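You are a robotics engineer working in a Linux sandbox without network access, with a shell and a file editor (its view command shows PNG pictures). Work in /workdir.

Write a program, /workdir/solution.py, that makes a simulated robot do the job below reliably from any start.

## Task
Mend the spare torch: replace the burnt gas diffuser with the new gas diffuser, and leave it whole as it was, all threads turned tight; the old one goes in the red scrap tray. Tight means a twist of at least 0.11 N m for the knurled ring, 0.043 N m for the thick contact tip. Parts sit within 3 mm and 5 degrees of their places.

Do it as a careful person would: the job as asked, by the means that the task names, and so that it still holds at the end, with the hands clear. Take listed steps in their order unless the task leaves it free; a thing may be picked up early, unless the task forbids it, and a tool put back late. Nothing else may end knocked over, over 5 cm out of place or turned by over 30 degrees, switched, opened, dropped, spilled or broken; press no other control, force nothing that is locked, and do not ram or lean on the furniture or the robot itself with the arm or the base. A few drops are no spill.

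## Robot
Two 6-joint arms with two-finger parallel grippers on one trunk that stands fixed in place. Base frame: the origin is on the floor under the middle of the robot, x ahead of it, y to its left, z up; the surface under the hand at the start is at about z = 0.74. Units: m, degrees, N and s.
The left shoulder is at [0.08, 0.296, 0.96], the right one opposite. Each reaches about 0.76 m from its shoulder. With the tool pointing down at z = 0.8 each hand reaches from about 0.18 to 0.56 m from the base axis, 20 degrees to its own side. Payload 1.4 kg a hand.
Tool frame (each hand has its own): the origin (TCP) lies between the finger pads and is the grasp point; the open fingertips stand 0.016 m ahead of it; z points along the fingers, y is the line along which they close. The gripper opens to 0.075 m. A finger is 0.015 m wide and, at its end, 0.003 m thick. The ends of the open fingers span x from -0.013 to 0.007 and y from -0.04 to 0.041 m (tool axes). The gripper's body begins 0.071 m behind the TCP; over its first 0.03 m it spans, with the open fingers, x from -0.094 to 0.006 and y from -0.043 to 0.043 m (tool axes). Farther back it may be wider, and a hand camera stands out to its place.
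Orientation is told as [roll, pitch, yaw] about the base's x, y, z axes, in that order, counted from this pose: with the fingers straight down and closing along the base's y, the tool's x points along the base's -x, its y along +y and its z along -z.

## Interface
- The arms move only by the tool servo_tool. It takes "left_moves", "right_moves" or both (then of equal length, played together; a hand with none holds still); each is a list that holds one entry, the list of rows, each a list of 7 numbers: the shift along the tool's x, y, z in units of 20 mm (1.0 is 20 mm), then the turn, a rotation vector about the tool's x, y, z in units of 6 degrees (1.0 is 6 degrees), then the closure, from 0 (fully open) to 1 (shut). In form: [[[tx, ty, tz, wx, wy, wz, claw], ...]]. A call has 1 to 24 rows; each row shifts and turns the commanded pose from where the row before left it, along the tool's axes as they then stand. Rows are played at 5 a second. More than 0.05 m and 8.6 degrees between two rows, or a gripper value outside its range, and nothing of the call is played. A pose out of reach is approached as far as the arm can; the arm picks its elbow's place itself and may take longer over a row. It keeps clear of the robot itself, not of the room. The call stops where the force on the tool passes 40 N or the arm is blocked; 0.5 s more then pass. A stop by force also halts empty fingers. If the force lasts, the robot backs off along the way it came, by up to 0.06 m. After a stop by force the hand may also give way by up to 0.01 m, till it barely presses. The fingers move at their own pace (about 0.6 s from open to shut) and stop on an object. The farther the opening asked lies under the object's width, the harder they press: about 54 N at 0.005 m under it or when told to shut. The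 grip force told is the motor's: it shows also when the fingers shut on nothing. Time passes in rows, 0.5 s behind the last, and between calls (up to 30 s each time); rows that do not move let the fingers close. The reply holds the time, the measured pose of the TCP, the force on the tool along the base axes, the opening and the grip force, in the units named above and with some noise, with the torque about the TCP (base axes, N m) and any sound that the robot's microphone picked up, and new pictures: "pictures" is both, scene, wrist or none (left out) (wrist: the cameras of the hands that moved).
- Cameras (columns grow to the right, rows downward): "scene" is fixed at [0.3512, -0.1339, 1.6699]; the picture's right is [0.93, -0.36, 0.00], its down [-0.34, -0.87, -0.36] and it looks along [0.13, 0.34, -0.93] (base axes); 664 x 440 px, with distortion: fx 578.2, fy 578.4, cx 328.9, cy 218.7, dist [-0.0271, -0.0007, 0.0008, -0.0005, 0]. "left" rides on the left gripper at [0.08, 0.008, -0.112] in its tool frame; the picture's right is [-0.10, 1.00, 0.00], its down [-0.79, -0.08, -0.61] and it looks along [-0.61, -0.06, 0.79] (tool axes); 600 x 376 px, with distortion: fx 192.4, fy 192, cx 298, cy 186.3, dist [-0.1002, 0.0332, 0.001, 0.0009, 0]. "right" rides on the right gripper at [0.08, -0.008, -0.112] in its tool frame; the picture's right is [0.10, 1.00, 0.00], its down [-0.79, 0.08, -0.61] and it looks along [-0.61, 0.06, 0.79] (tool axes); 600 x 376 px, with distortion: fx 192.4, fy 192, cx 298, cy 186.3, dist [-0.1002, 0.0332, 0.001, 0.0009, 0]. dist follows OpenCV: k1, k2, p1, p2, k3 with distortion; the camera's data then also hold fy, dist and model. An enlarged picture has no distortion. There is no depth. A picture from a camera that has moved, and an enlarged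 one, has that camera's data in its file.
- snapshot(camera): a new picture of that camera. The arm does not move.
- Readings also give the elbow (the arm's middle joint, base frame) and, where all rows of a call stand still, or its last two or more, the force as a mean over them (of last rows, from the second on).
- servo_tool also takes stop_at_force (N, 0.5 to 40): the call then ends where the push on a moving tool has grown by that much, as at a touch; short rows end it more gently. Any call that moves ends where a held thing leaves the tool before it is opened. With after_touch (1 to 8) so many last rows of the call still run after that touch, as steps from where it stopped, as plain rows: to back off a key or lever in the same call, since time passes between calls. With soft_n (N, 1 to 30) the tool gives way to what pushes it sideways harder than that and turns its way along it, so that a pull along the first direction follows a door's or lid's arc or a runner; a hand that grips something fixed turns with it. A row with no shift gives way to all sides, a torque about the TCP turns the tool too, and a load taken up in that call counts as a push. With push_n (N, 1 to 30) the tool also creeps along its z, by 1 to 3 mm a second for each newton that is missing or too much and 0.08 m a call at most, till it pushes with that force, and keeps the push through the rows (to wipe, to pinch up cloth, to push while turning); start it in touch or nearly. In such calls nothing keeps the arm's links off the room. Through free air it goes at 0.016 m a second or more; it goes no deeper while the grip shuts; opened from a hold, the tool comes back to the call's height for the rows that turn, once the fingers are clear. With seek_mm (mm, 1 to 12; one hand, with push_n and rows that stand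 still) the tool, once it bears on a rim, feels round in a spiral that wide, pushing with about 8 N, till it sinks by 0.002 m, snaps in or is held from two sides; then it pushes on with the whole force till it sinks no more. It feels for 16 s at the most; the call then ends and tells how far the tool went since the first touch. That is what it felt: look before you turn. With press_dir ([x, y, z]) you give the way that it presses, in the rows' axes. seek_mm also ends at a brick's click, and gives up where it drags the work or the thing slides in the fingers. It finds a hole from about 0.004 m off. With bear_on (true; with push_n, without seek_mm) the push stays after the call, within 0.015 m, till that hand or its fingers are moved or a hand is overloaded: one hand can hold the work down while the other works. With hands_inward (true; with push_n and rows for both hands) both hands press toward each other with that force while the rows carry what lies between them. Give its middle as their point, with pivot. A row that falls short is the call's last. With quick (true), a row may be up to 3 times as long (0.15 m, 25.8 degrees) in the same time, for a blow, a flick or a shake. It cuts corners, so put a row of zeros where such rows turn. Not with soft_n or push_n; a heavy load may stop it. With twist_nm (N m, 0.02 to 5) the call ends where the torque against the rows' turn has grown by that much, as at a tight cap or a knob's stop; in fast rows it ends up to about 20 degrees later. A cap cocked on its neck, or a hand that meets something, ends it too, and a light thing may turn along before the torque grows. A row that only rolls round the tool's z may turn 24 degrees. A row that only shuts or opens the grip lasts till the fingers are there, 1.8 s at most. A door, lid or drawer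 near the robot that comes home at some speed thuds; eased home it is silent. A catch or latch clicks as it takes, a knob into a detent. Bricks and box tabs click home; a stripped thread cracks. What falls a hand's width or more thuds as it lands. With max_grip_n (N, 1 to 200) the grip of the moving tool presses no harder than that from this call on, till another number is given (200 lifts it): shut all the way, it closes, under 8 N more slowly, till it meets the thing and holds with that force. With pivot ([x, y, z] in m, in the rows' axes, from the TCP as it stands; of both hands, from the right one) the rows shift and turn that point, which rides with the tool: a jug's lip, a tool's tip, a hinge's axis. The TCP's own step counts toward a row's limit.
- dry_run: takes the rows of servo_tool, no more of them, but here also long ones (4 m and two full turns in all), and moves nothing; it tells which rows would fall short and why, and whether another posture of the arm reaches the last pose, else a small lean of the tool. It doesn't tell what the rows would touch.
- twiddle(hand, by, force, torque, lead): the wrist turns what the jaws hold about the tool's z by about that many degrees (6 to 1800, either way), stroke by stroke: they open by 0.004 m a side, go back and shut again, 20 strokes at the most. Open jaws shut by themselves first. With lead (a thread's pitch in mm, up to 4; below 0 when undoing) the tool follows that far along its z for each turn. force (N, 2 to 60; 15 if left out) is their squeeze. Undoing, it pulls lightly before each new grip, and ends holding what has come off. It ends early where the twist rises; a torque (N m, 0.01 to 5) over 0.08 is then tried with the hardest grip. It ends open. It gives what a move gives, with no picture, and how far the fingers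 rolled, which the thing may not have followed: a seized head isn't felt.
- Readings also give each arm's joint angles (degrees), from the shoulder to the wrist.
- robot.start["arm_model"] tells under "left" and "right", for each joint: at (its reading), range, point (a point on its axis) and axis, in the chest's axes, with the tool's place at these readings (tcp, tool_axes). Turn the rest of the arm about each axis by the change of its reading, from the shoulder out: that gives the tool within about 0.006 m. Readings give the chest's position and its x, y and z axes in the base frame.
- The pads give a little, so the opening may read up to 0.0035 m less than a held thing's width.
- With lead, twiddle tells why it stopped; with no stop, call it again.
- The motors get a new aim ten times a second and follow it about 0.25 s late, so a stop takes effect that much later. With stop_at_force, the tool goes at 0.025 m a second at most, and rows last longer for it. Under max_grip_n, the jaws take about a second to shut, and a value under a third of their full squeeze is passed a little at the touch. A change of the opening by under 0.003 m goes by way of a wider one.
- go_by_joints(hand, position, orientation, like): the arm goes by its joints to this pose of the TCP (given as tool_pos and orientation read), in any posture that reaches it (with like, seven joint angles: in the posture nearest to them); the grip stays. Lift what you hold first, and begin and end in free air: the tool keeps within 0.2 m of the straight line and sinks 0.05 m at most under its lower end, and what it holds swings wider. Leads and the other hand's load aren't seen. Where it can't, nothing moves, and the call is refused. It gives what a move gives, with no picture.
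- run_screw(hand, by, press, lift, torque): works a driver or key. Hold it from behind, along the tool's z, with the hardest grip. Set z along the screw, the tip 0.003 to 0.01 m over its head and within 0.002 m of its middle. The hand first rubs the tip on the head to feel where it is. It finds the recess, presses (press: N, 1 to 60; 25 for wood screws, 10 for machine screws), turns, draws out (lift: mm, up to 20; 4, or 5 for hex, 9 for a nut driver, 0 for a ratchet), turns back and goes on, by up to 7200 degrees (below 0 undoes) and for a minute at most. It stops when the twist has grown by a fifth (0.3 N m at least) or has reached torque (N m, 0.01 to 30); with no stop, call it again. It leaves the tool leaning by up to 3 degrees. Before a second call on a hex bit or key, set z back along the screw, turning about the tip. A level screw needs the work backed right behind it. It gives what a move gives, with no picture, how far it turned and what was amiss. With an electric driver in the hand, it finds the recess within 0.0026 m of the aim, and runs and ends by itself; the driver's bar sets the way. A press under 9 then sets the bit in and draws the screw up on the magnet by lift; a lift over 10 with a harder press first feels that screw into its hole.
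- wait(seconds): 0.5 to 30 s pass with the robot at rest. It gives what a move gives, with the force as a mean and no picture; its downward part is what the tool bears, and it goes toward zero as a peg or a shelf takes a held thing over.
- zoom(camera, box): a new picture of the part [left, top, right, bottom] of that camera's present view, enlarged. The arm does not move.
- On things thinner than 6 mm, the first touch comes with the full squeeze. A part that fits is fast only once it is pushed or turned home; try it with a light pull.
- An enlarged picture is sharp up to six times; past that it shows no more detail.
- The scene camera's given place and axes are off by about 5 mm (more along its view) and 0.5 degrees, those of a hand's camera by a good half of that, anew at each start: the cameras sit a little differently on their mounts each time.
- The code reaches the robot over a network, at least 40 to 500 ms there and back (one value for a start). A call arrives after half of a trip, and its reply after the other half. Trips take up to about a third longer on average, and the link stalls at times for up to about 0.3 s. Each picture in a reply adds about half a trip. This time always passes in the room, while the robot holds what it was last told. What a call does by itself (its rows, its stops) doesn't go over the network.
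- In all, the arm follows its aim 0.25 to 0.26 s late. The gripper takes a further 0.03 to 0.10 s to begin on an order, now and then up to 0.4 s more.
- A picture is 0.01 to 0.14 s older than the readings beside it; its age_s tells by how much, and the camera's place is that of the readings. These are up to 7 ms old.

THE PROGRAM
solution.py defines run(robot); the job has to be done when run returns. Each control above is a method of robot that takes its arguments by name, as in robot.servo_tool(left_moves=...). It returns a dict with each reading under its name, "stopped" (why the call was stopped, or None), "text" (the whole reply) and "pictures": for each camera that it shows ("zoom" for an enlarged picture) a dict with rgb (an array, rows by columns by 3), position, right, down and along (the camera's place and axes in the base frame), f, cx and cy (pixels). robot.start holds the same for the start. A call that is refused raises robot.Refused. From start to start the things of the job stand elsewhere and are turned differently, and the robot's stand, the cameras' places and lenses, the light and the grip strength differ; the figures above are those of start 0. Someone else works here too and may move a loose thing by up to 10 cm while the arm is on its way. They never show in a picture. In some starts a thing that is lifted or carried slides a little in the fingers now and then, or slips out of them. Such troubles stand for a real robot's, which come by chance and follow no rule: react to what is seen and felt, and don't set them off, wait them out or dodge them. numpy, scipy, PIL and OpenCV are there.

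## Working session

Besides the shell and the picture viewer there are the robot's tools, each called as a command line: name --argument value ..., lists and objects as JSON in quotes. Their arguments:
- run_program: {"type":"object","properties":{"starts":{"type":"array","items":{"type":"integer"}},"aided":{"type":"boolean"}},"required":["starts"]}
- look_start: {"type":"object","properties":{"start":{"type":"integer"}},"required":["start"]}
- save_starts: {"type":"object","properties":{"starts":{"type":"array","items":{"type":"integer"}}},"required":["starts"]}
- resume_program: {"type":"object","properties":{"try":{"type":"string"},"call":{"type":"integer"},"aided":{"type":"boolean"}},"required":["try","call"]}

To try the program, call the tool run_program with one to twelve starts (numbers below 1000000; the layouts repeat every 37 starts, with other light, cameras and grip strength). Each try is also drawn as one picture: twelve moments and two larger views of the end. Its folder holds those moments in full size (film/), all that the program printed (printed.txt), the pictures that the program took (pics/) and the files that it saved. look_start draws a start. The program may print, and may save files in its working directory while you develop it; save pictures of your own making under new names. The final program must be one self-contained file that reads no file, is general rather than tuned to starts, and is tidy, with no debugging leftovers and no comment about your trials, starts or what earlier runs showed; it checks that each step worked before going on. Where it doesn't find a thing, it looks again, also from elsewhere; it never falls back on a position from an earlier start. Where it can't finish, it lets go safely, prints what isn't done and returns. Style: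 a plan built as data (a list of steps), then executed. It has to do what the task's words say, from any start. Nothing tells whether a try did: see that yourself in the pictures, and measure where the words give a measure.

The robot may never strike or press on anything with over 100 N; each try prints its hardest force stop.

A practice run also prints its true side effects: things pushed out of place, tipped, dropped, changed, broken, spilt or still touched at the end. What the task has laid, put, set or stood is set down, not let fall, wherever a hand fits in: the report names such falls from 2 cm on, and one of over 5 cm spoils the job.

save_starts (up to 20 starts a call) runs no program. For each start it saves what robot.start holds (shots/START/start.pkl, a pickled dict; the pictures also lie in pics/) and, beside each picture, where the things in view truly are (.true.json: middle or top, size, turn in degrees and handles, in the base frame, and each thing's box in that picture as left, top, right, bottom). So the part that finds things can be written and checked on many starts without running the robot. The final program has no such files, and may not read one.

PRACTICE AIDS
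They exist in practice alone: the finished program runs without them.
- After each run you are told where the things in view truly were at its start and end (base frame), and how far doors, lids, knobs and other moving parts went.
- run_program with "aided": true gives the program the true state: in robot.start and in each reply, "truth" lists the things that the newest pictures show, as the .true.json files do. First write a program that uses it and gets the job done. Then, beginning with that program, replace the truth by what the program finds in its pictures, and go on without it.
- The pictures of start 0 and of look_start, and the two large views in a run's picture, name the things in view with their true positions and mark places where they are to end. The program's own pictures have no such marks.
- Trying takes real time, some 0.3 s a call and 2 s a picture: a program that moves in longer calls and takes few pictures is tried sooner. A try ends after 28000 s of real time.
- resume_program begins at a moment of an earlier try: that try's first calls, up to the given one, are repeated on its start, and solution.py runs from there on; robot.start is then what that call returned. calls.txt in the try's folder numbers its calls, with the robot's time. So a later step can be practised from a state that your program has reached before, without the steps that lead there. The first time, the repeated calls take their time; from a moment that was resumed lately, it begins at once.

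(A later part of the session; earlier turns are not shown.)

```bash
cd /workdir; for s in 9 40 8; do echo == $s; sed -n '/STEP 6 /,$p' runs/019_start$s/dbg.txt | grep -v " settle " | grep -m2 -B4 TROUBLE | cut -c1-170; done; echo == 8; grep -B3 "has slid" runs/019_start8/dbg.txt | cut -c1-220;  echo == 12; sed -n '/STEP 7 /,$p' runs/019_start12/dbg.txt | head -28 | cut -c1-170
```

```text
== 9
#234 p75 428s slid [-53.6 -209.8 8. ] [-51.5 -212.8 14.7 -47.6 -0.3 0. ] foot [-52.05 -212.17 8. ] [-1. 0.5 1.1] 0.02 19 20.7
#235 p75 430s slid [-53.6 -209.8 2. ] [-51.2 -212.2 10.6 -47.6 -0.5 0. ] foot [-51.74 -211.62 3.88] [-2. 1.6 5. ] 0 19 21
#236 p75 432s slid [-53.6 -209.8 -2.12] [-51.1 -212.1 10.6 -47.6 -0.4 0. ] foot [-51.58 -211.54 3.89] [-3.1 2.5 4.2] 0.02 19 20.6
#240 p76 436s locate [37 0] [-0.34 -0.49 0.03 -0.05 0.04 -0.06 -0. -0.14 0. ] [-0.57 1.37 -0.06]
#240 p76 436s TROUBLE part) ~~~~~~~~~~~^^^^^^^^^^^^^^^^^ File "solution.py", line 1428, in scrap self.leave(hand) ~~~~~~~~~~^^^^^^ File "solution.py", line 1361, in leave
--
#244 p78 443s fetch left burnt diffuser 12 [0. -0. 0.]
#249 p79 455s locate [47 0] [-0.11 -0.07 -0.08 0.01 0.04 0.01 0. 0. 0. ] [0.2 -0.33 -0.06]
#251 p80 456s spot left burnt diffuser [-51.84 -215.16 3.89] [-51.48 -214.07 3.91] 0.649 [63.1 36.93 31.91]
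#253 p81 459s locate [44 0] [-0.45 -0.24 -0.05 -0. 0.03 -0.01 0. 0. 0. ] [0.2 -0.33 -0.06]
#253 p81 459s TROUBLE ^^^^^^^^^^^^^^^^^^^^^^^^^^^^^^^^^^^^^^^^^^ File "solution.py", line 1314, in take hand.approach(place) ~~~~~~~~~~~~~^^^^^^^ File "solution.py", line
== 40
#223 p76 348s tray [-37.22 -225.43 46. 56. 28. 84.81]
#224 p76 352s slid [-41.44 -227.82 8. ] [-41.7 -226.4 12.8 -49.8 -8.5 0.6] foot [-41.68 -226.11 4.13] [-2. 3.4 2.2] -0.02 18.9 18.2
#225 p76 354s slid [-41.44 -227.82 -1.87] [-41.8 -227. 12.7 -49.9 -8.6 0.6] foot [-41.79 -226.7 3.99] [-0.1 0.9 2.4] -0.01 18.9 17.9
#229 p77 358s locate [44 0] [-0.21 -0.08 -0.17 -0. 0.09 0. -0. -0.05 0. ] [-0.64 1.27 -0.17]
#229 p77 358s TROUBLE part) ~~~~~~~~~~~^^^^^^^^^^^^^^^^^ File "solution.py", line 1428, in scrap self.leave(hand) ~~~~~~~~~~^^^^^^ File "solution.py", line 1361, in leave
--
#233 p79 364s fetch left burnt diffuser 10.7 [0. 8. 0.]
#238 p80 376s locate [45 0] [-0.12 -0. 0.01 -0. -0. 0.04 0. 0. 0. ] [-0.21 -0.33 -0.42]
#240 p81 377s spot left burnt diffuser [-40.9 -227.84 4. ] [-41.52 -227.06 4.01] 0.749 [61.52 37.95 33.27]
#242 p82 379s locate [35 0] [0.11 0.02 -0.03 -0.01 0.02 -0.01 0. 0. 0. ] [-0.21 -0.33 -0.42]
#242 p82 379s TROUBLE ^^^^^^^^^^^^^^^^^^^^^^^^^^^^^^^^^^^^^^^^^^ File "solution.py", line 1314, in take hand.approach(place) ~~~~~~~~~~~~~^^^^^^^ File "solution.py", line
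== 8
#247 p78 508s tray [11. -239. 56. 46. 28. 90.]
#248 p78 513s slid [7. -235. 8.] [7.7 -238.3 15.8 -53.6 -13.5 0.5] foot [7.25 -237.53 10.15] [-2.6 2.9 0.3] -0.01 19.8 21.7
#249 p78 515s slid [7. -235. 4.15] [8.7 -237. 14.6 -53.5 -13.4 0.5] foot [8.23 -236.29 9.01] [1.4 -2.2 0.4] -0.01 19.8 21
#253 p79 520s locate [34 0] [-0.75 0. -0.13 0.02 0.07 -0.09 0. 0.15 -0. ] [-0.97 1.87 -0.52]
#253 p79 520s TROUBLE part) ~~~~~~~~~~~^^^^^^^^^^^^^^^^^ File "solution.py", line 1428, in scrap self.leave(hand) ~~~~~~~~~~^^^^^^ File "solution.py", line 1361, in leave
--
#257 p81 528s fetch left burnt diffuser 9.67 [0. 14. 0.]
#262 p82 543s locate [51 0] [-0.8 0.02 0.07 -0.02 -0.03 0.14 0. 0. 0. ] [-0.64 0.66 -0.54]
#264 p83 545s spot left burnt diffuser [7.17 -239.51 9.01] [5.01 -232.49 9. ] 0.33 [53.47 32.05 26.86]
#272 p84 565s locate [43 0] [-0.61 -0.13 0.07 0. -0.02 -0. 0. 0. 0. ] [-0.64 0.66 -0.54]
#272 p84 565s TROUBLE ^^^^^^^^^^^^^^^^^^^^^^^^^^^^^^^^^^^^^^^^^^ File "solution.py", line 1314, in take hand.approach(place) ~~~~~~~~~~~~~^^^^^^^ File "solution.py", line
== 8
#315 p97 659s slid [7.22 -239.54 27.01] [3.6 -233.1 25.8 -53.5 -16.4 -0. ] foot [6.33 -235.1 21.06] [-4.5 5.1 0.1] 0.03 19.2 18.6
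#316 p98 659s locate [48 0] [0.1 -0.32 0.08 -0.03 -0.06 -0. 0. 0. 0. ] [-0.64 0.65 -0.54]
#317 p99 659s inspect burnt diffuser [1.8 1. -5.4 -0. 17.3 -0.1] [-1.5 -0.2 -5.5 0.1 24.5 0.2] 0.308 [4.5 0.4 -11.2 0. 16.2 0. ] 0.643
#317 p99 659s TROUBLE n.py", line 1347, in carry hand = self.fetch(part, goal, hands) File "solution.py", line 1337, in fetch self.lift(hand) ~~~~~~~~~^^^^^^ File "solution.py", line 1324, in lift hand.inspect() ~~~~~~~~
== 12
#240 p78 397s STEP 7 slide the new diffuser on
#240 p78 397s fetch left new diffuser 10.7 [0. 8. 0.]
#244 p79 405s locate [62 40] [-0.6 1.15 0.19 0.11 0.21 0.08 0.24 -0.73 0.1 ] [-0.53 1.32 -0.13]
#246 p80 407s spot left new diffuser [41.64 -119.19 -0. ] [42.2 -114.1 -0. ] 0.0214 [121.05 94.81 66.08]
#246 p80 407s TROUBLE m(STEM_TOP), [self.main]) File "solution.py", line 1336, in fetch self.take(hand, part, grip, hand.best_turn(part, grip, places[0], self.blocks)[1])
#249 p81 413s plate [4.5 3.7 0. ] [-0.15 -0.03 -0.08] [206 110]
#250 p82 413s spot scene new diffuser [41.64 -119.19 -0. ] [41.64 -119.19 -0. ] 0 [187.72 161.41 115.69]
#251 p83 413s spot scene new diffuser [21. 44. 11.8] [7.7 29.92 11.8 ] 0.195 [68.07 61.06 56.08]
#252 p84 413s spot scene new diffuser [79.5 -202. 0. ] [79.02 -203.53 -0. ] 0.823 [184.51 177.55 166.13]
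#252 p84 413s tray [-75.78 -204.49 46. 56. 28. 32.47]
#252 p84 413s fetch left new diffuser 8 [0. -0. 0.]
#257 p85 427s locate [48 0] [-0.23 -0.98 0.12 -0.05 -0.04 -0.02 0. 0. 0. ] [-0.15 -0.03 -0.08]
#259 p86 428s spot left new diffuser [79.02 -203.53 -0. ] [78.93 -203.23 0.03] 0.786 [183.21 170.75 148.85]
#260 p86 431s settle [-2.14 3.19 -1.66 0.75 0.92 0.1 ] [-0.22 0.28 0. 2. 0. 0. ] [0.09 -0.26 0.17 -0.85 0.02 -0.08]
#261 p86 434s settle [-0.89 1.26 -0.75 0.29 0.43 0.07] [0. -0.3 1.04 0. 0.24 0. ] [0.07 0.67 0.07 0.09 0.24 0.02]
#262 p86 436s settle [0.77 -0.66 1.84 -0.33 -0.01 0.01] [0. 0. -1.59 1.12 0. 0. ] [-0.02 0.57 -0.38 0.54 -0.09 -0.02]
#263 p86 438s settle [0.63 -0.5 1.07 -0.37 -0.12 0.02] [0. 0. -0.67 0. 0. 0.53] [0.01 0.12 0.3 0.17 0.04 0.05]
#265 p87 441s locate [49 0] [-0.34 0.79 -0.21 0.05 0.02 0.07 0. 0. 0. ] [-0.15 -0.03 -0.08]
#266 p87 444s settle [-0.03 0.87 -4.02 0.15 0.22 -0.05] [0. 0.54 0. -0.3 0.19 0. ] [-0.06 -0.75 0.31 0.95 -0.39 -0.02]
#267 p87 447s settle [2.25 -1.11 -3.15 -0.14 -0.32 -0.04] [0. 0. 1.24 -2.01 0.22 0. ] [0. -0.65 0.31 0.59 -0.08 -0.01]
#268 p87 448s settle [1.4 -0.88 -2.97 0.05 0.05 -0.05] [0. 0. 1.14 -1.71 0. 0. ] [-0.02 -0.29 -0.26 -0.09 0.1 0.09]
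#269 p87 451s settle [-1.49 1.03 -3.52 0.59 0.73 -0.08] [-0.21 0. 0.81 0. -0.83 -1.62] [0.33 0.09 -0.8 0.1 -0.12 0.05]
#270 p87 453s settle [0.5 3.71 -2.81 0.69 0.67 0.46] [-0.37 0. 0.63 0. 0. 0. ] [0.34 -0.04 -0.52 -0.09 -0.1 -0.03]
#271 p87 455s settle [0.47 3.58 -2.67 0.72 0.62 0.45] [0. 0. 0.59 0. 1.16 0.55] [-0.07 -0.17 -0.28 -0.12 0.09 -0.25]
#272 p88 455s locate [50 0] [0.31 -0.53 0.44 -0.09 -0.09 -0.02 0. 0. 0. ] [-0.15 -0.03 -0.08]
#273 p88 458s settle [-1.99 1.1 -3.42 0.26 1.16 0.27] [0. 0.44 0. 0. -0.13 1.57] [0. -0.21 -0.59 0.35 0.59 -0.34]
#274 p88 461s settle [-2.4 0.12 -3.47 0.22 0.95 -0.15] [0.17 0.49 0. 0. 0. 0.91] [-0.25 -0.41 -0.18 0.02 0.19 0.19]
#275 p88 464s settle [-2.75 -0.74 -3.29 0.32 0.72 -0.49] [0. 0.44 0. 0.38 -1.02 -1.23] [-0.01 -0.38 -0.01 -0.5 0.39 0.07]
```

```bash
cd /workdir && wc -l src/*.py && ls
```

```text
   81 src/a_base.py
  205 src/b_view.py
  240 src/c_parts.py
  350 src/d_arm.py
   58 src/dev.py
  330 src/e_hand.py
  315 src/f_job.py
 1579 total
aims.py
ana.py
ba0.py
build.py
cal0.py
cal1.py
devh.py
e1.py
e10.py
e11.py
e12.py
e13.py
e14.py
e2.py
e3.py
e4.py
e5.py
e6.py
e7.py
e8.py
e9.py
ed.py
fing0.py
kin.py
lib.py
mont.py
pics
runs
rv.py
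shots
solution.py
src
src_017
src_old
start0
tmp
tr.py
trk0.py
vis0.py
```

```bash
cd /workdir && cat src/a_base.py src/d_arm.py
```

```text
"""Mends the spare MIG torch: takes its front end apart, swaps the gas diffuser and rebuilds it.

Places are told in the bench frame: its origin lies on the board's top face under the torch's
stem, x points away from the robot and z up. Units are metres, degrees and newtons.
"""
import itertools
from collections import namedtuple

import cv2
import numpy as np
from scipy import ndimage
from scipy.spatial.transform import Rotation

UP = np.array([0.0, 0.0, 1.0])
MM = 1e-3


class Trouble(Exception):
    """A step did not work."""


# ---------------------------------------------------------------- geometry

def frame(rotation=np.eye(3), origin=(0, 0, 0)):
    out = np.eye(4)
    out[:3, :3], out[:3, 3] = rotation, origin
    return out


def rotation(vector):
    """Matrix of a rotation vector given in degrees."""
    return cv2.Rodrigues(np.radians(np.asarray(vector, float)))[0]


def rotation_vector(matrix):
    skew = (matrix - matrix.T)[[2, 0, 1], [1, 2, 0]] / 2
    sine = np.linalg.norm(skew)
    return skew / max(sine, 1e-15) * np.degrees(np.arctan2(sine, (np.trace(matrix) - 1) / 2))


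def pose(origin, yaw=0.0, pitch=0.0, roll=0.0):
    return frame(rotation([0, 0, yaw]) @ rotation([0, pitch, 0]) @ rotation([roll, 0, 0]), origin)


def angles(at):
    """Yaw, pitch and roll of a pose."""
    return np.degrees([np.arctan2(at[1, 0], at[0, 0]), -np.arcsin(np.clip(at[2, 0], -1, 1)),
                       np.arctan2(at[2, 1], at[2, 2])])


def inverse(at):
    return frame(at[:3, :3].T, -at[:3, :3].T @ at[:3, 3])


def carry(at, points):
    return np.asarray(points, float) @ at[:3, :3].T + at[:3, 3]


def shifted(at, by):
    return frame(at[:3, :3], at[:3, 3] + by)


def nudged(at, twist):
    """A pose shifted by twist[:3] and turned about its own origin by twist[3:6]."""
    return frame(rotation(twist[3:6]) @ at[:3, :3], at[:3, 3] + twist[:3])


def gap(start, goal):
    """The twist that nudges start onto goal."""
    return np.r_[goal[:3, 3] - start[:3, 3], rotation_vector(goal[:3, :3] @ start[:3, :3].T)]


def unit(vectors):
    return vectors / (np.linalg.norm(vectors, axis=-1, keepdims=True) + 1e-12)


def slopes(function, at, step=1e-5):
    """Jacobian of a function, by differences."""
    here = function(at)
    return np.stack([(function(at + step * e) - here) / step for e in np.eye(len(at))], -1)


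# ---------------------------------------------------------------- the arm

JOINTS = [0, 1, 3, 4, 5, 6]
SHOULDER, ELBOW, ROLL = 1, 2, 5
FULL_OPENING = 0.075

# The hand frame sits between the fingertips, with z pointing at the wrist's pitch joint. Upright,
# the hand can spin a part about z while the stiff-running shoulder and elbow stand still.
HAND = frame(rotation([0, 180 + 9.9, 0]), [0.001, 0, 0.016])

STIFFNESS = np.radians([80, 80, 80, 5, 5, 5])           # N m for each degree of lag
GIVE = np.array([0.34, 0.06, 0.03, 0.05, 0.14, 0.07])   # share of a lag that the gears add to it
DRAG = np.array([0.55, 1.6, 0.8, 1.1, 1.0, 0.85])       # usual lag by friction
LEAN = np.array([0.0, -0.25, -0.2, 0.0, 0.0, 0.0])      # usual lag by weight
DELAY = np.array([0.03, 0.03, 0.03, 0.08, 0.14, 0.2])   # seconds that a joint trails its aim
JUMP = np.array([0.35, 0.55, 0.55, 0.9, 0.7, 0.6])      # a joint that breaks loose goes this far
SCATTER = np.array([0.1, 0.16, 0.2, 0.1, 0.08, 0.15])   # and stops at least this far off

# The errors of the arm's readings: joint offsets, sag, passing joint errors, the twist of the
# bench frame, and the plate's x, y and yaw on the board.
OFFSET, SAG, PASSING, BENCH, PLATE_AT = slice(0, 6), slice(6, 12), slice(12, 18), slice(18, 24), slice(24, 27)
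ERROR_MEAN = np.r_[np.zeros(6), 0, 1.5, 0, 4, 10, 0, np.zeros(6), 0, 0, 0.005, 0, -1, 0, np.zeros(3)]
ERROR_SIZE = np.r_[0.7, 1, 1, 2, 2, 4, 0.01, 1.5, 1.5, 3, 3, 0.5, 0.06, 0.04, 0.04, 0.1, 0.1, 0.1,
                   0.012, 0.012, 0.005, 0.4, 0.6, 0.7, 0.002, 0.002, 1]

WIDE = (70 / 600, 0.0, 530 / 600, 288 / 376)
FINGERTIPS = (215 / 600, 120 / 376, 385 / 600, 226 / 376)


def read_tool(reply, side):
    roll, pitch, yaw = reply[side + "_orientation"]
    return pose(reply[side + "_tool_pos"], yaw, pitch, roll) @ np.diag([-1.0, 1, -1, 1])


class Chain:
    """An arm's nominal kinematics in the base frame."""

    def __init__(self, start, side):
        model = start["arm_model"][side]
        self.home, self.limits, self.points, self.axes = (
            np.array(model[key], float)[JOINTS] for key in ("at", "range", "point", "axis"))
        self.chest = frame(np.array(start["chest axes"]).T, start["chest position"])
        u, _, vt = np.linalg.svd(np.array(model["tool_axes"]).T)
        self.tip = frame(u @ vt, model["tcp"])

    def forward(self, joints):
        """The tool's pose, and each joint's axis and a point on it."""
        at, axes, points = self.chest, [], []
        for axis, point, by in zip(self.axes, self.points, joints - self.home):
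            axes.append(at[:3, :3] @ axis)
            points.append(carry(at, point))
            turn = rotation(axis * by)
            at = at @ frame(turn, point - turn @ point)
        return at @ self.tip, np.array(axes), np.array(points)

    def levers(self, joints, point=(0, 0, 0)):
        """The twist of a point of the tool for one degree of each joint."""
        tool, axes, points = self.forward(joints)
        return np.c_[np.radians(np.cross(axes, carry(tool, point) - points)), axes].T

    def joints_for(self, tool, joints):
        for _ in range(8):
            lever = self.levers(joints) * [[300]] * np.array([[1]] * 3 + [[1 / 300]] * 3)
            miss = gap(self.forward(joints)[0], tool) * [300, 300, 300, 1, 1, 1]
            joints = joints + np.linalg.solve(lever.T @ lever + 1e-5 * np.eye(6), lever.T @ miss).clip(-20, 20)
        return joints


class Friction:
    """Learns how far each joint comes to rest behind its aim, by angle and direction."""

    def __init__(self):
        self.stops = [[] for _ in JOINTS]

    def note(self, joint, angle, direction, lag):
        self.stops[joint] = self.stops[joint][-79:] + [(angle, direction, lag - LEAN[joint] - direction * DRAG[joint])]

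    def lag(self, joints, directions):
        """Expected lags for rows of joint angles; direction 0 is the middle of the dead band."""
        joints, directions = np.atleast_2d(joints), np.atleast_2d(directions)
        lags = LEAN + directions * DRAG
        for j, stops in enumerate(self.stops):
            if stops:
                angle, direction, surprise = np.array(stops).T

                def likeness(a, d):
                    near = np.exp(-((a[:, None] - angle) / 4) ** 2 / 2)
                    return 0.04 + 0.04 * near + d[:, None] * direction * (0.06 + 0.01 * near)

                noise = np.diag(0.004 + 0.001 * np.arange(len(stops))[::-1])
                lags[:, j] += likeness(joints[:, j], directions[:, j]) @ np.linalg.solve(
                    likeness(angle, direction) + noise, surprise)
        return lags


class Arm(Camera):
    """One soft arm, steered by its joints and placed by what its camera sees of the board."""

    def __init__(self, robot, side):
        super().__init__(robot, side)
        self.chain, self.friction = Chain(robot.start, side), Friction()
        self.limits = self.chain.limits + [[3, -3], [3, -3], [20, -3], [2, -2], [3, -3], [4, -4]]
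        self.errors, self.doubt = ERROR_MEAN.copy(), np.diag(ERROR_SIZE ** 2)
        self.told_mount = self.mount = inverse(read_tool(robot.start, side)) @ self.lens.told
        self.aim = self.joints = self.last_seen = self.chain.home
        self.base, self.reply, self.claw, self.sees_plate = np.eye(4), robot.start, 0.0, False

    # -- where the hand is

    def tool_at(self, joints, errors=None):
        errors = self.errors if errors is None else errors
        weight = -np.degrees(self.chain.levers(joints, (-0.03, 0, -0.12))[2])
        true = joints + errors[OFFSET] + errors[SAG] * weight + errors[PASSING]
        return nudged(np.eye(4), errors[BENCH]) @ self.base @ self.chain.forward(true)[0]

    def hand_at(self, joints):
        return self.tool_at(joints) @ HAND

    def levers(self, joints):
        lever = self.chain.levers(joints, HAND[:3, 3])
        return np.vstack([self.base[:3, :3] @ lever[:3], self.base[:3, :3] @ lever[3:]])

    @property
    def hand(self):
        return self.hand_at(self.joints)

    @property
    def eye(self):
        return self.tool_at(self.joints) @ self.mount

    @property
    def shoulder(self):
        return carry(self.base @ self.chain.chest, self.chain.points[0])

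    @property
    def opening(self):
        return self.reply[self.name + "_gripper_width"]

    @property
    def plate(self):
        return self.errors[PLATE_AT]

    def heading(self, place):
        """The yaw that points from the shoulder at a place; there the wrist's roll is centred."""
        x, y = (place - self.shoulder)[:2]
        return np.degrees(np.arctan2(y, x)) + self.errors[ROLL]

    def solve(self, goal, joints=None, free=range(6)):
        """Joint angles for a pose of the hand, and how far they miss it (mm and degrees together)."""
        joints, free = np.array(self.joints if joints is None else joints), list(free)
        scale = np.array([1e3, 1e3, 1e3, 0.5, 0.5, 0.5])
        for _ in range(30):
            miss = gap(self.hand_at(joints), goal) * scale
            lever = self.levers(joints)[:, free] * scale[:, None]
            before = joints.copy()
            step = np.linalg.solve(lever.T @ lever + 1e-3 * np.eye(len(free)), lever.T @ miss)
            joints[free] += step / max(1, abs(step).max() / 20)
            joints = joints.clip(*self.limits.T)
            if abs(joints - before).max() < 0.01:
                break
        return joints, np.linalg.norm(gap(self.hand_at(joints), goal) * scale)

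    # -- talking to the robot

    def hear(self, reply):
        """Takes in a reply: the joints are a blend of their own readings and the tool's."""
        self.reply = reply
        read = np.array(reply[self.name + "_joint angles"])[JOINTS]
        scale = np.array([1e4, 1e4, 1e4, 30, 30, 30])
        lever = self.chain.levers(read) * scale[:, None]
        miss = gap(self.chain.forward(read)[0], read_tool(reply, self.name)) * scale
        read = read + np.linalg.solve(lever.T @ lever + 900 * np.eye(6), lever.T @ miss)
        self.joints = read - GIVE * np.clip(self.aim - read, -1.2 * DRAG, 1.2 * DRAG)

    def jump(self, tool):
        """Sends the tool to a pose in the base frame, which also makes its aim known exactly."""
        yaw, pitch, roll = angles(tool @ np.diag([-1.0, 1, -1, 1]))
        reply = self.robot.go_by_joints(hand=self.name, position=tool[:3, 3].tolist(),
                                        orientation=[float(roll), float(pitch), float(yaw)])
        self.aim = self.chain.joints_for(tool, np.array(reply[self.name + "_joint angles"])[JOINTS])
        self.hear(reply)

    def slack(self):
        """The middle of each joint's dead band: aimed there, the hand pushes on nothing."""
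        return self.joints + self.friction.lag(self.joints, np.zeros(6))[0]

    def reset_aim(self):
        self.jump(self.chain.forward(self.slack())[0])

    def play(self, aims, **options):
        """Plays a list of aims for the joints, five a second."""
        aims = [aim for a, b in zip([self.aim, *aims], aims) for aim in np.linspace(a, b, int(abs(b - a).sum() / 24) + 2)[1:]]
        rows, at = [], self.chain.forward(self.aim)[0]
        for aim in aims:
            goal = self.chain.forward(aim)[0]
            twist = gap(np.eye(4), inverse(at) @ goal)
            rows.append([*twist[:3] / 0.02, *twist[3:] / 6, self.claw])
            at = goal
        for first in range(0, len(rows), 24):
            part = np.array(rows[first:first + 24]).round(9)
            quick = np.linalg.norm(part[:, :3], axis=1).max() > 2.45 or np.linalg.norm(part[:, 3:6], axis=1).max() > 1.4
            reply = self.robot.servo_tool(**{self.name + "_moves": [part.tolist()]}, **options,
                                          **({"quick": True} if quick else {}))
            self.aim = np.array(aims[first + len(part) - 1])
            self.hear(reply)
            if reply["stopped"] or "out of reach" in reply["text"]:
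                short = abs(self.aim - self.joints).max() > 5
                self.reset_aim()
                if reply["stopped"] or short:
                    raise Trouble("a move ended early (%s)" % (reply["stopped"] or "out of reach"))

    def open(self, width):
        self.claw = 1 - width / FULL_OPENING
        self.play([self.aim])

    def shut(self, force):
        self.claw = 1.0
        self.play([self.aim] * 3, max_grip_n=force)

    # -- moving

    def rest(self):
        self.play([self.slack()])

    def follow(self, path, free=True, hold=2, extra=0.0):
        """Leads the joints along a path, with each aim set ahead by what friction and delay will take."""
        path = np.array(path)
        steps = np.diff(np.vstack([self.joints, path]), axis=0)
        directions, way, turned_at = np.zeros_like(path), np.zeros(6), self.joints.copy()
        for k, joints in enumerate(path):
            ahead = path[min(k + 1, len(path) - 1)]
            onward = np.where((ahead - joints) * steps[k] > 0, ahead, joints)
            way = np.where(abs(onward - turned_at) > 0.35 * JUMP, np.sign(onward - turned_at), way)
            turned_at = np.where((joints - turned_at) * way > 0, joints, turned_at)
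            directions[k] = way
        times = 0.2 * np.arange(len(path))
        early = np.transpose([np.interp(times + delay, times, joint) for delay, joint in zip(DELAY, path.T)])
        aims = early + self.friction.lag(path, directions) + extra
        self.play([*aims, *[aims[-1]] * hold])
        last_run = (steps * np.cumprod((directions == way)[::-1], axis=0)[::-1]).sum(0)
        for j in np.flatnonzero(free & (way * last_run > 0.9 * JUMP)):
            self.friction.note(j, self.joints[j], way[j], self.aim[j] - self.joints[j])

    def line(self, goal, joints=None, stride=0.02, swing=8.0, free=range(6)):
        """A path of joint angles that takes the hand straight to a pose, and its worst miss."""
        joints = self.joints if joints is None else joints
        start, end = (np.r_[at[:3, 3], angles(at)] for at in (self.hand_at(joints), goal))
        length = max(np.linalg.norm((end - start)[:3]) / stride, np.linalg.norm((end - start)[3:]) / swing)
        pace = np.r_[0.5, np.ones(int(length)), 0.5, 0.2] if length > 0.5 else np.ones(2)
        path, worst = [], 0.0
        for share in np.cumsum(pace) / pace.sum():
            values = start + share * (end - start)
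            joints, miss = self.solve(pose(values[:3], *values[3:]), joints, free)
            path.append(joints)
            worst = max(worst, miss)
        return path, worst

    def move(self, *goals, stride=0.02, swing=8.0, free=True):
        path = []
        for goal in goals:
            leg, miss = self.line(goal, path[-1] if path else None, stride, swing)
            if miss > 4:
                raise Trouble("a place is out of the %s arm's reach" % self.name)
            path += leg
        self.follow(path, free)

    def settle(self, goal, within=(0.6, 0.6, 0.8), tilt=1.0, point=(0, 0, 0), slant=(0, 0), tries=6):
        """Brings a point of the hand to where the goal pose has it, within so many mm along x, y, z.

        Joints stick and then jump, but stop at a repeatable lag. So only the few that are needed
        move, and one that has little to go first backs off. `slant` is how far the goal lies aside
        for each unit of height above it. Returns whether it got there."""
        spot = frame(origin=point)
        scale = np.diag(1 / np.r_[np.multiply(within, MM), tilt, tilt, 3.0])
        scale[:2, 2] = -np.diag(scale)[:2] * slant
        scatter = SCATTER
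        for attempt in range(tries + 1):
            miss = scale @ gap(self.hand @ spot, goal @ spot)
            if abs(miss).max() < 1 or attempt == tries:
                return abs(miss).max() < 1
            lever = self.levers(self.joints)
            lever[:3] += np.radians(np.cross(lever[3:].T, self.hand[:3, :3] @ point)).T
            lever = scale @ lever
            choices = []
            for used in itertools.product((0, 1), repeat=6):
                part = lever * used
                step = np.linalg.solve(part.T @ part + 0.02 * np.eye(6), part.T @ miss)
                left = miss - lever @ step
                cost = (left ** 2 + left ** 4).sum() + 0.2 * ((part * scatter) ** 2).sum() + 0.03 * sum(used)
                choices.append((cost + 100 * (abs(left).max() > 0.9), step))
            step = min(choices, key=lambda choice: choice[0])[1]
            short = (abs(step) > 1e-6) & (abs(step) < JUMP)
            away = np.where(np.isin(range(6), (SHOULDER, ELBOW)), np.sign(lever[2]), -np.sign(step))
            back = self.joints + short * (away * 1.2 * JUMP + step * (away * step > 0))
            end = self.joints + step
            to_go = np.linspace(1, 0, int(abs(step).max()) + 4)[1:, None] ** 2
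            self.follow([back] * (4 * short.any()) + list(end + to_go * (back - end)))
            self.note("settle", miss, step, self.joints - end)  # dev
            scatter = np.maximum(scatter, 0.7 * abs(self.joints - end))
            scale *= 0.96

    # -- looking

    def find_mount(self):
        self.mount = fit_fingers(self.picture(FINGERTIPS), self.told_mount, self.opening)

    def expect(self, plate):
        """Takes another camera's word for the plate's place, and allows for a board that has shifted."""
        self.errors[PLATE_AT] = plate
        self.doubt[PLATE_AT, :] = self.doubt[:, PLATE_AT] = 0
        self.doubt[PLATE_AT, PLATE_AT] = np.diag(ERROR_SIZE[PLATE_AT]) ** 2
        self.doubt[BENCH, BENCH] += np.diag([0.002, 0.002, 0, 0, 0, 0.5]) ** 2

    def locate(self):
        """Looks at the board and corrects the errors of the readings, as a Kalman filter does."""
        keep = np.ones(len(self.errors))
        keep[PASSING] = 0.8 * np.exp(-abs(self.joints - self.last_seen).sum() / 40)
        self.errors = self.errors * keep
        self.doubt = self.doubt * np.outer(keep, keep) + np.diag((1 - keep ** 2) * ERROR_SIZE ** 2)
        self.doubt[PLATE_AT, PLATE_AT] += np.diag([0.00015, 0.00015, 0.15]) ** 2
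        self.last_seen = self.joints
        view = self.picture(WIDE)
        camera = view.pose
        effect = slopes(lambda e: np.r_[gap(camera, self.tool_at(self.joints, e) @ self.mount), e[PLATE_AT]],
                        self.errors)
        spread = effect @ self.doubt @ effect.T
        sizes, ways = np.linalg.eigh(spread[3:6, 3:6])
        vague = np.sqrt(sizes[-1])
        starts = [np.zeros(3)] if vague < 1.5 else [
            ways @ (np.sqrt(sizes) * k) for k in itertools.product((-1, 0, 1), (-1, 0, 1), (-2, -1, 0, 1, 2))]
        fits = []
        for start in starts:
            view.pose = camera
            values = spread[:, 3:6] @ np.linalg.solve(spread[3:6, 3:6], start)
            fits.append(fit_outline(view, self.plate, spread, (20, 12, 6, 3, 2)[0 if vague > 0.5 else 2:], values))
        view.pose = camera
        values, covariance, counts = fit_outline(view, self.plate, spread, (3, 2), max(fits, key=lambda f: f[2].sum())[0])
        self.note("locate", counts, values * np.r_[[1e3] * 3, 1, 1, 1, 1e3, 1e3, 1], self.plate * [1e3, 1e3, 1])  # dev
        if counts.sum() < 45:
            raise Trouble("the board's edges do not show in the hand's camera")
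        self.sees_plate = counts[1] > 22
        gain = self.doubt @ effect.T @ np.linalg.inv(spread)
        self.errors = self.errors + gain @ values
        self.doubt = self.doubt - gain @ (spread - covariance) @ gain.T
        for _ in range(2):
            left = gap(self.tool_at(self.joints) @ self.mount, view.pose)
            self.errors = self.errors + gain @ np.r_[left, 0, 0, 0]
        return view
```

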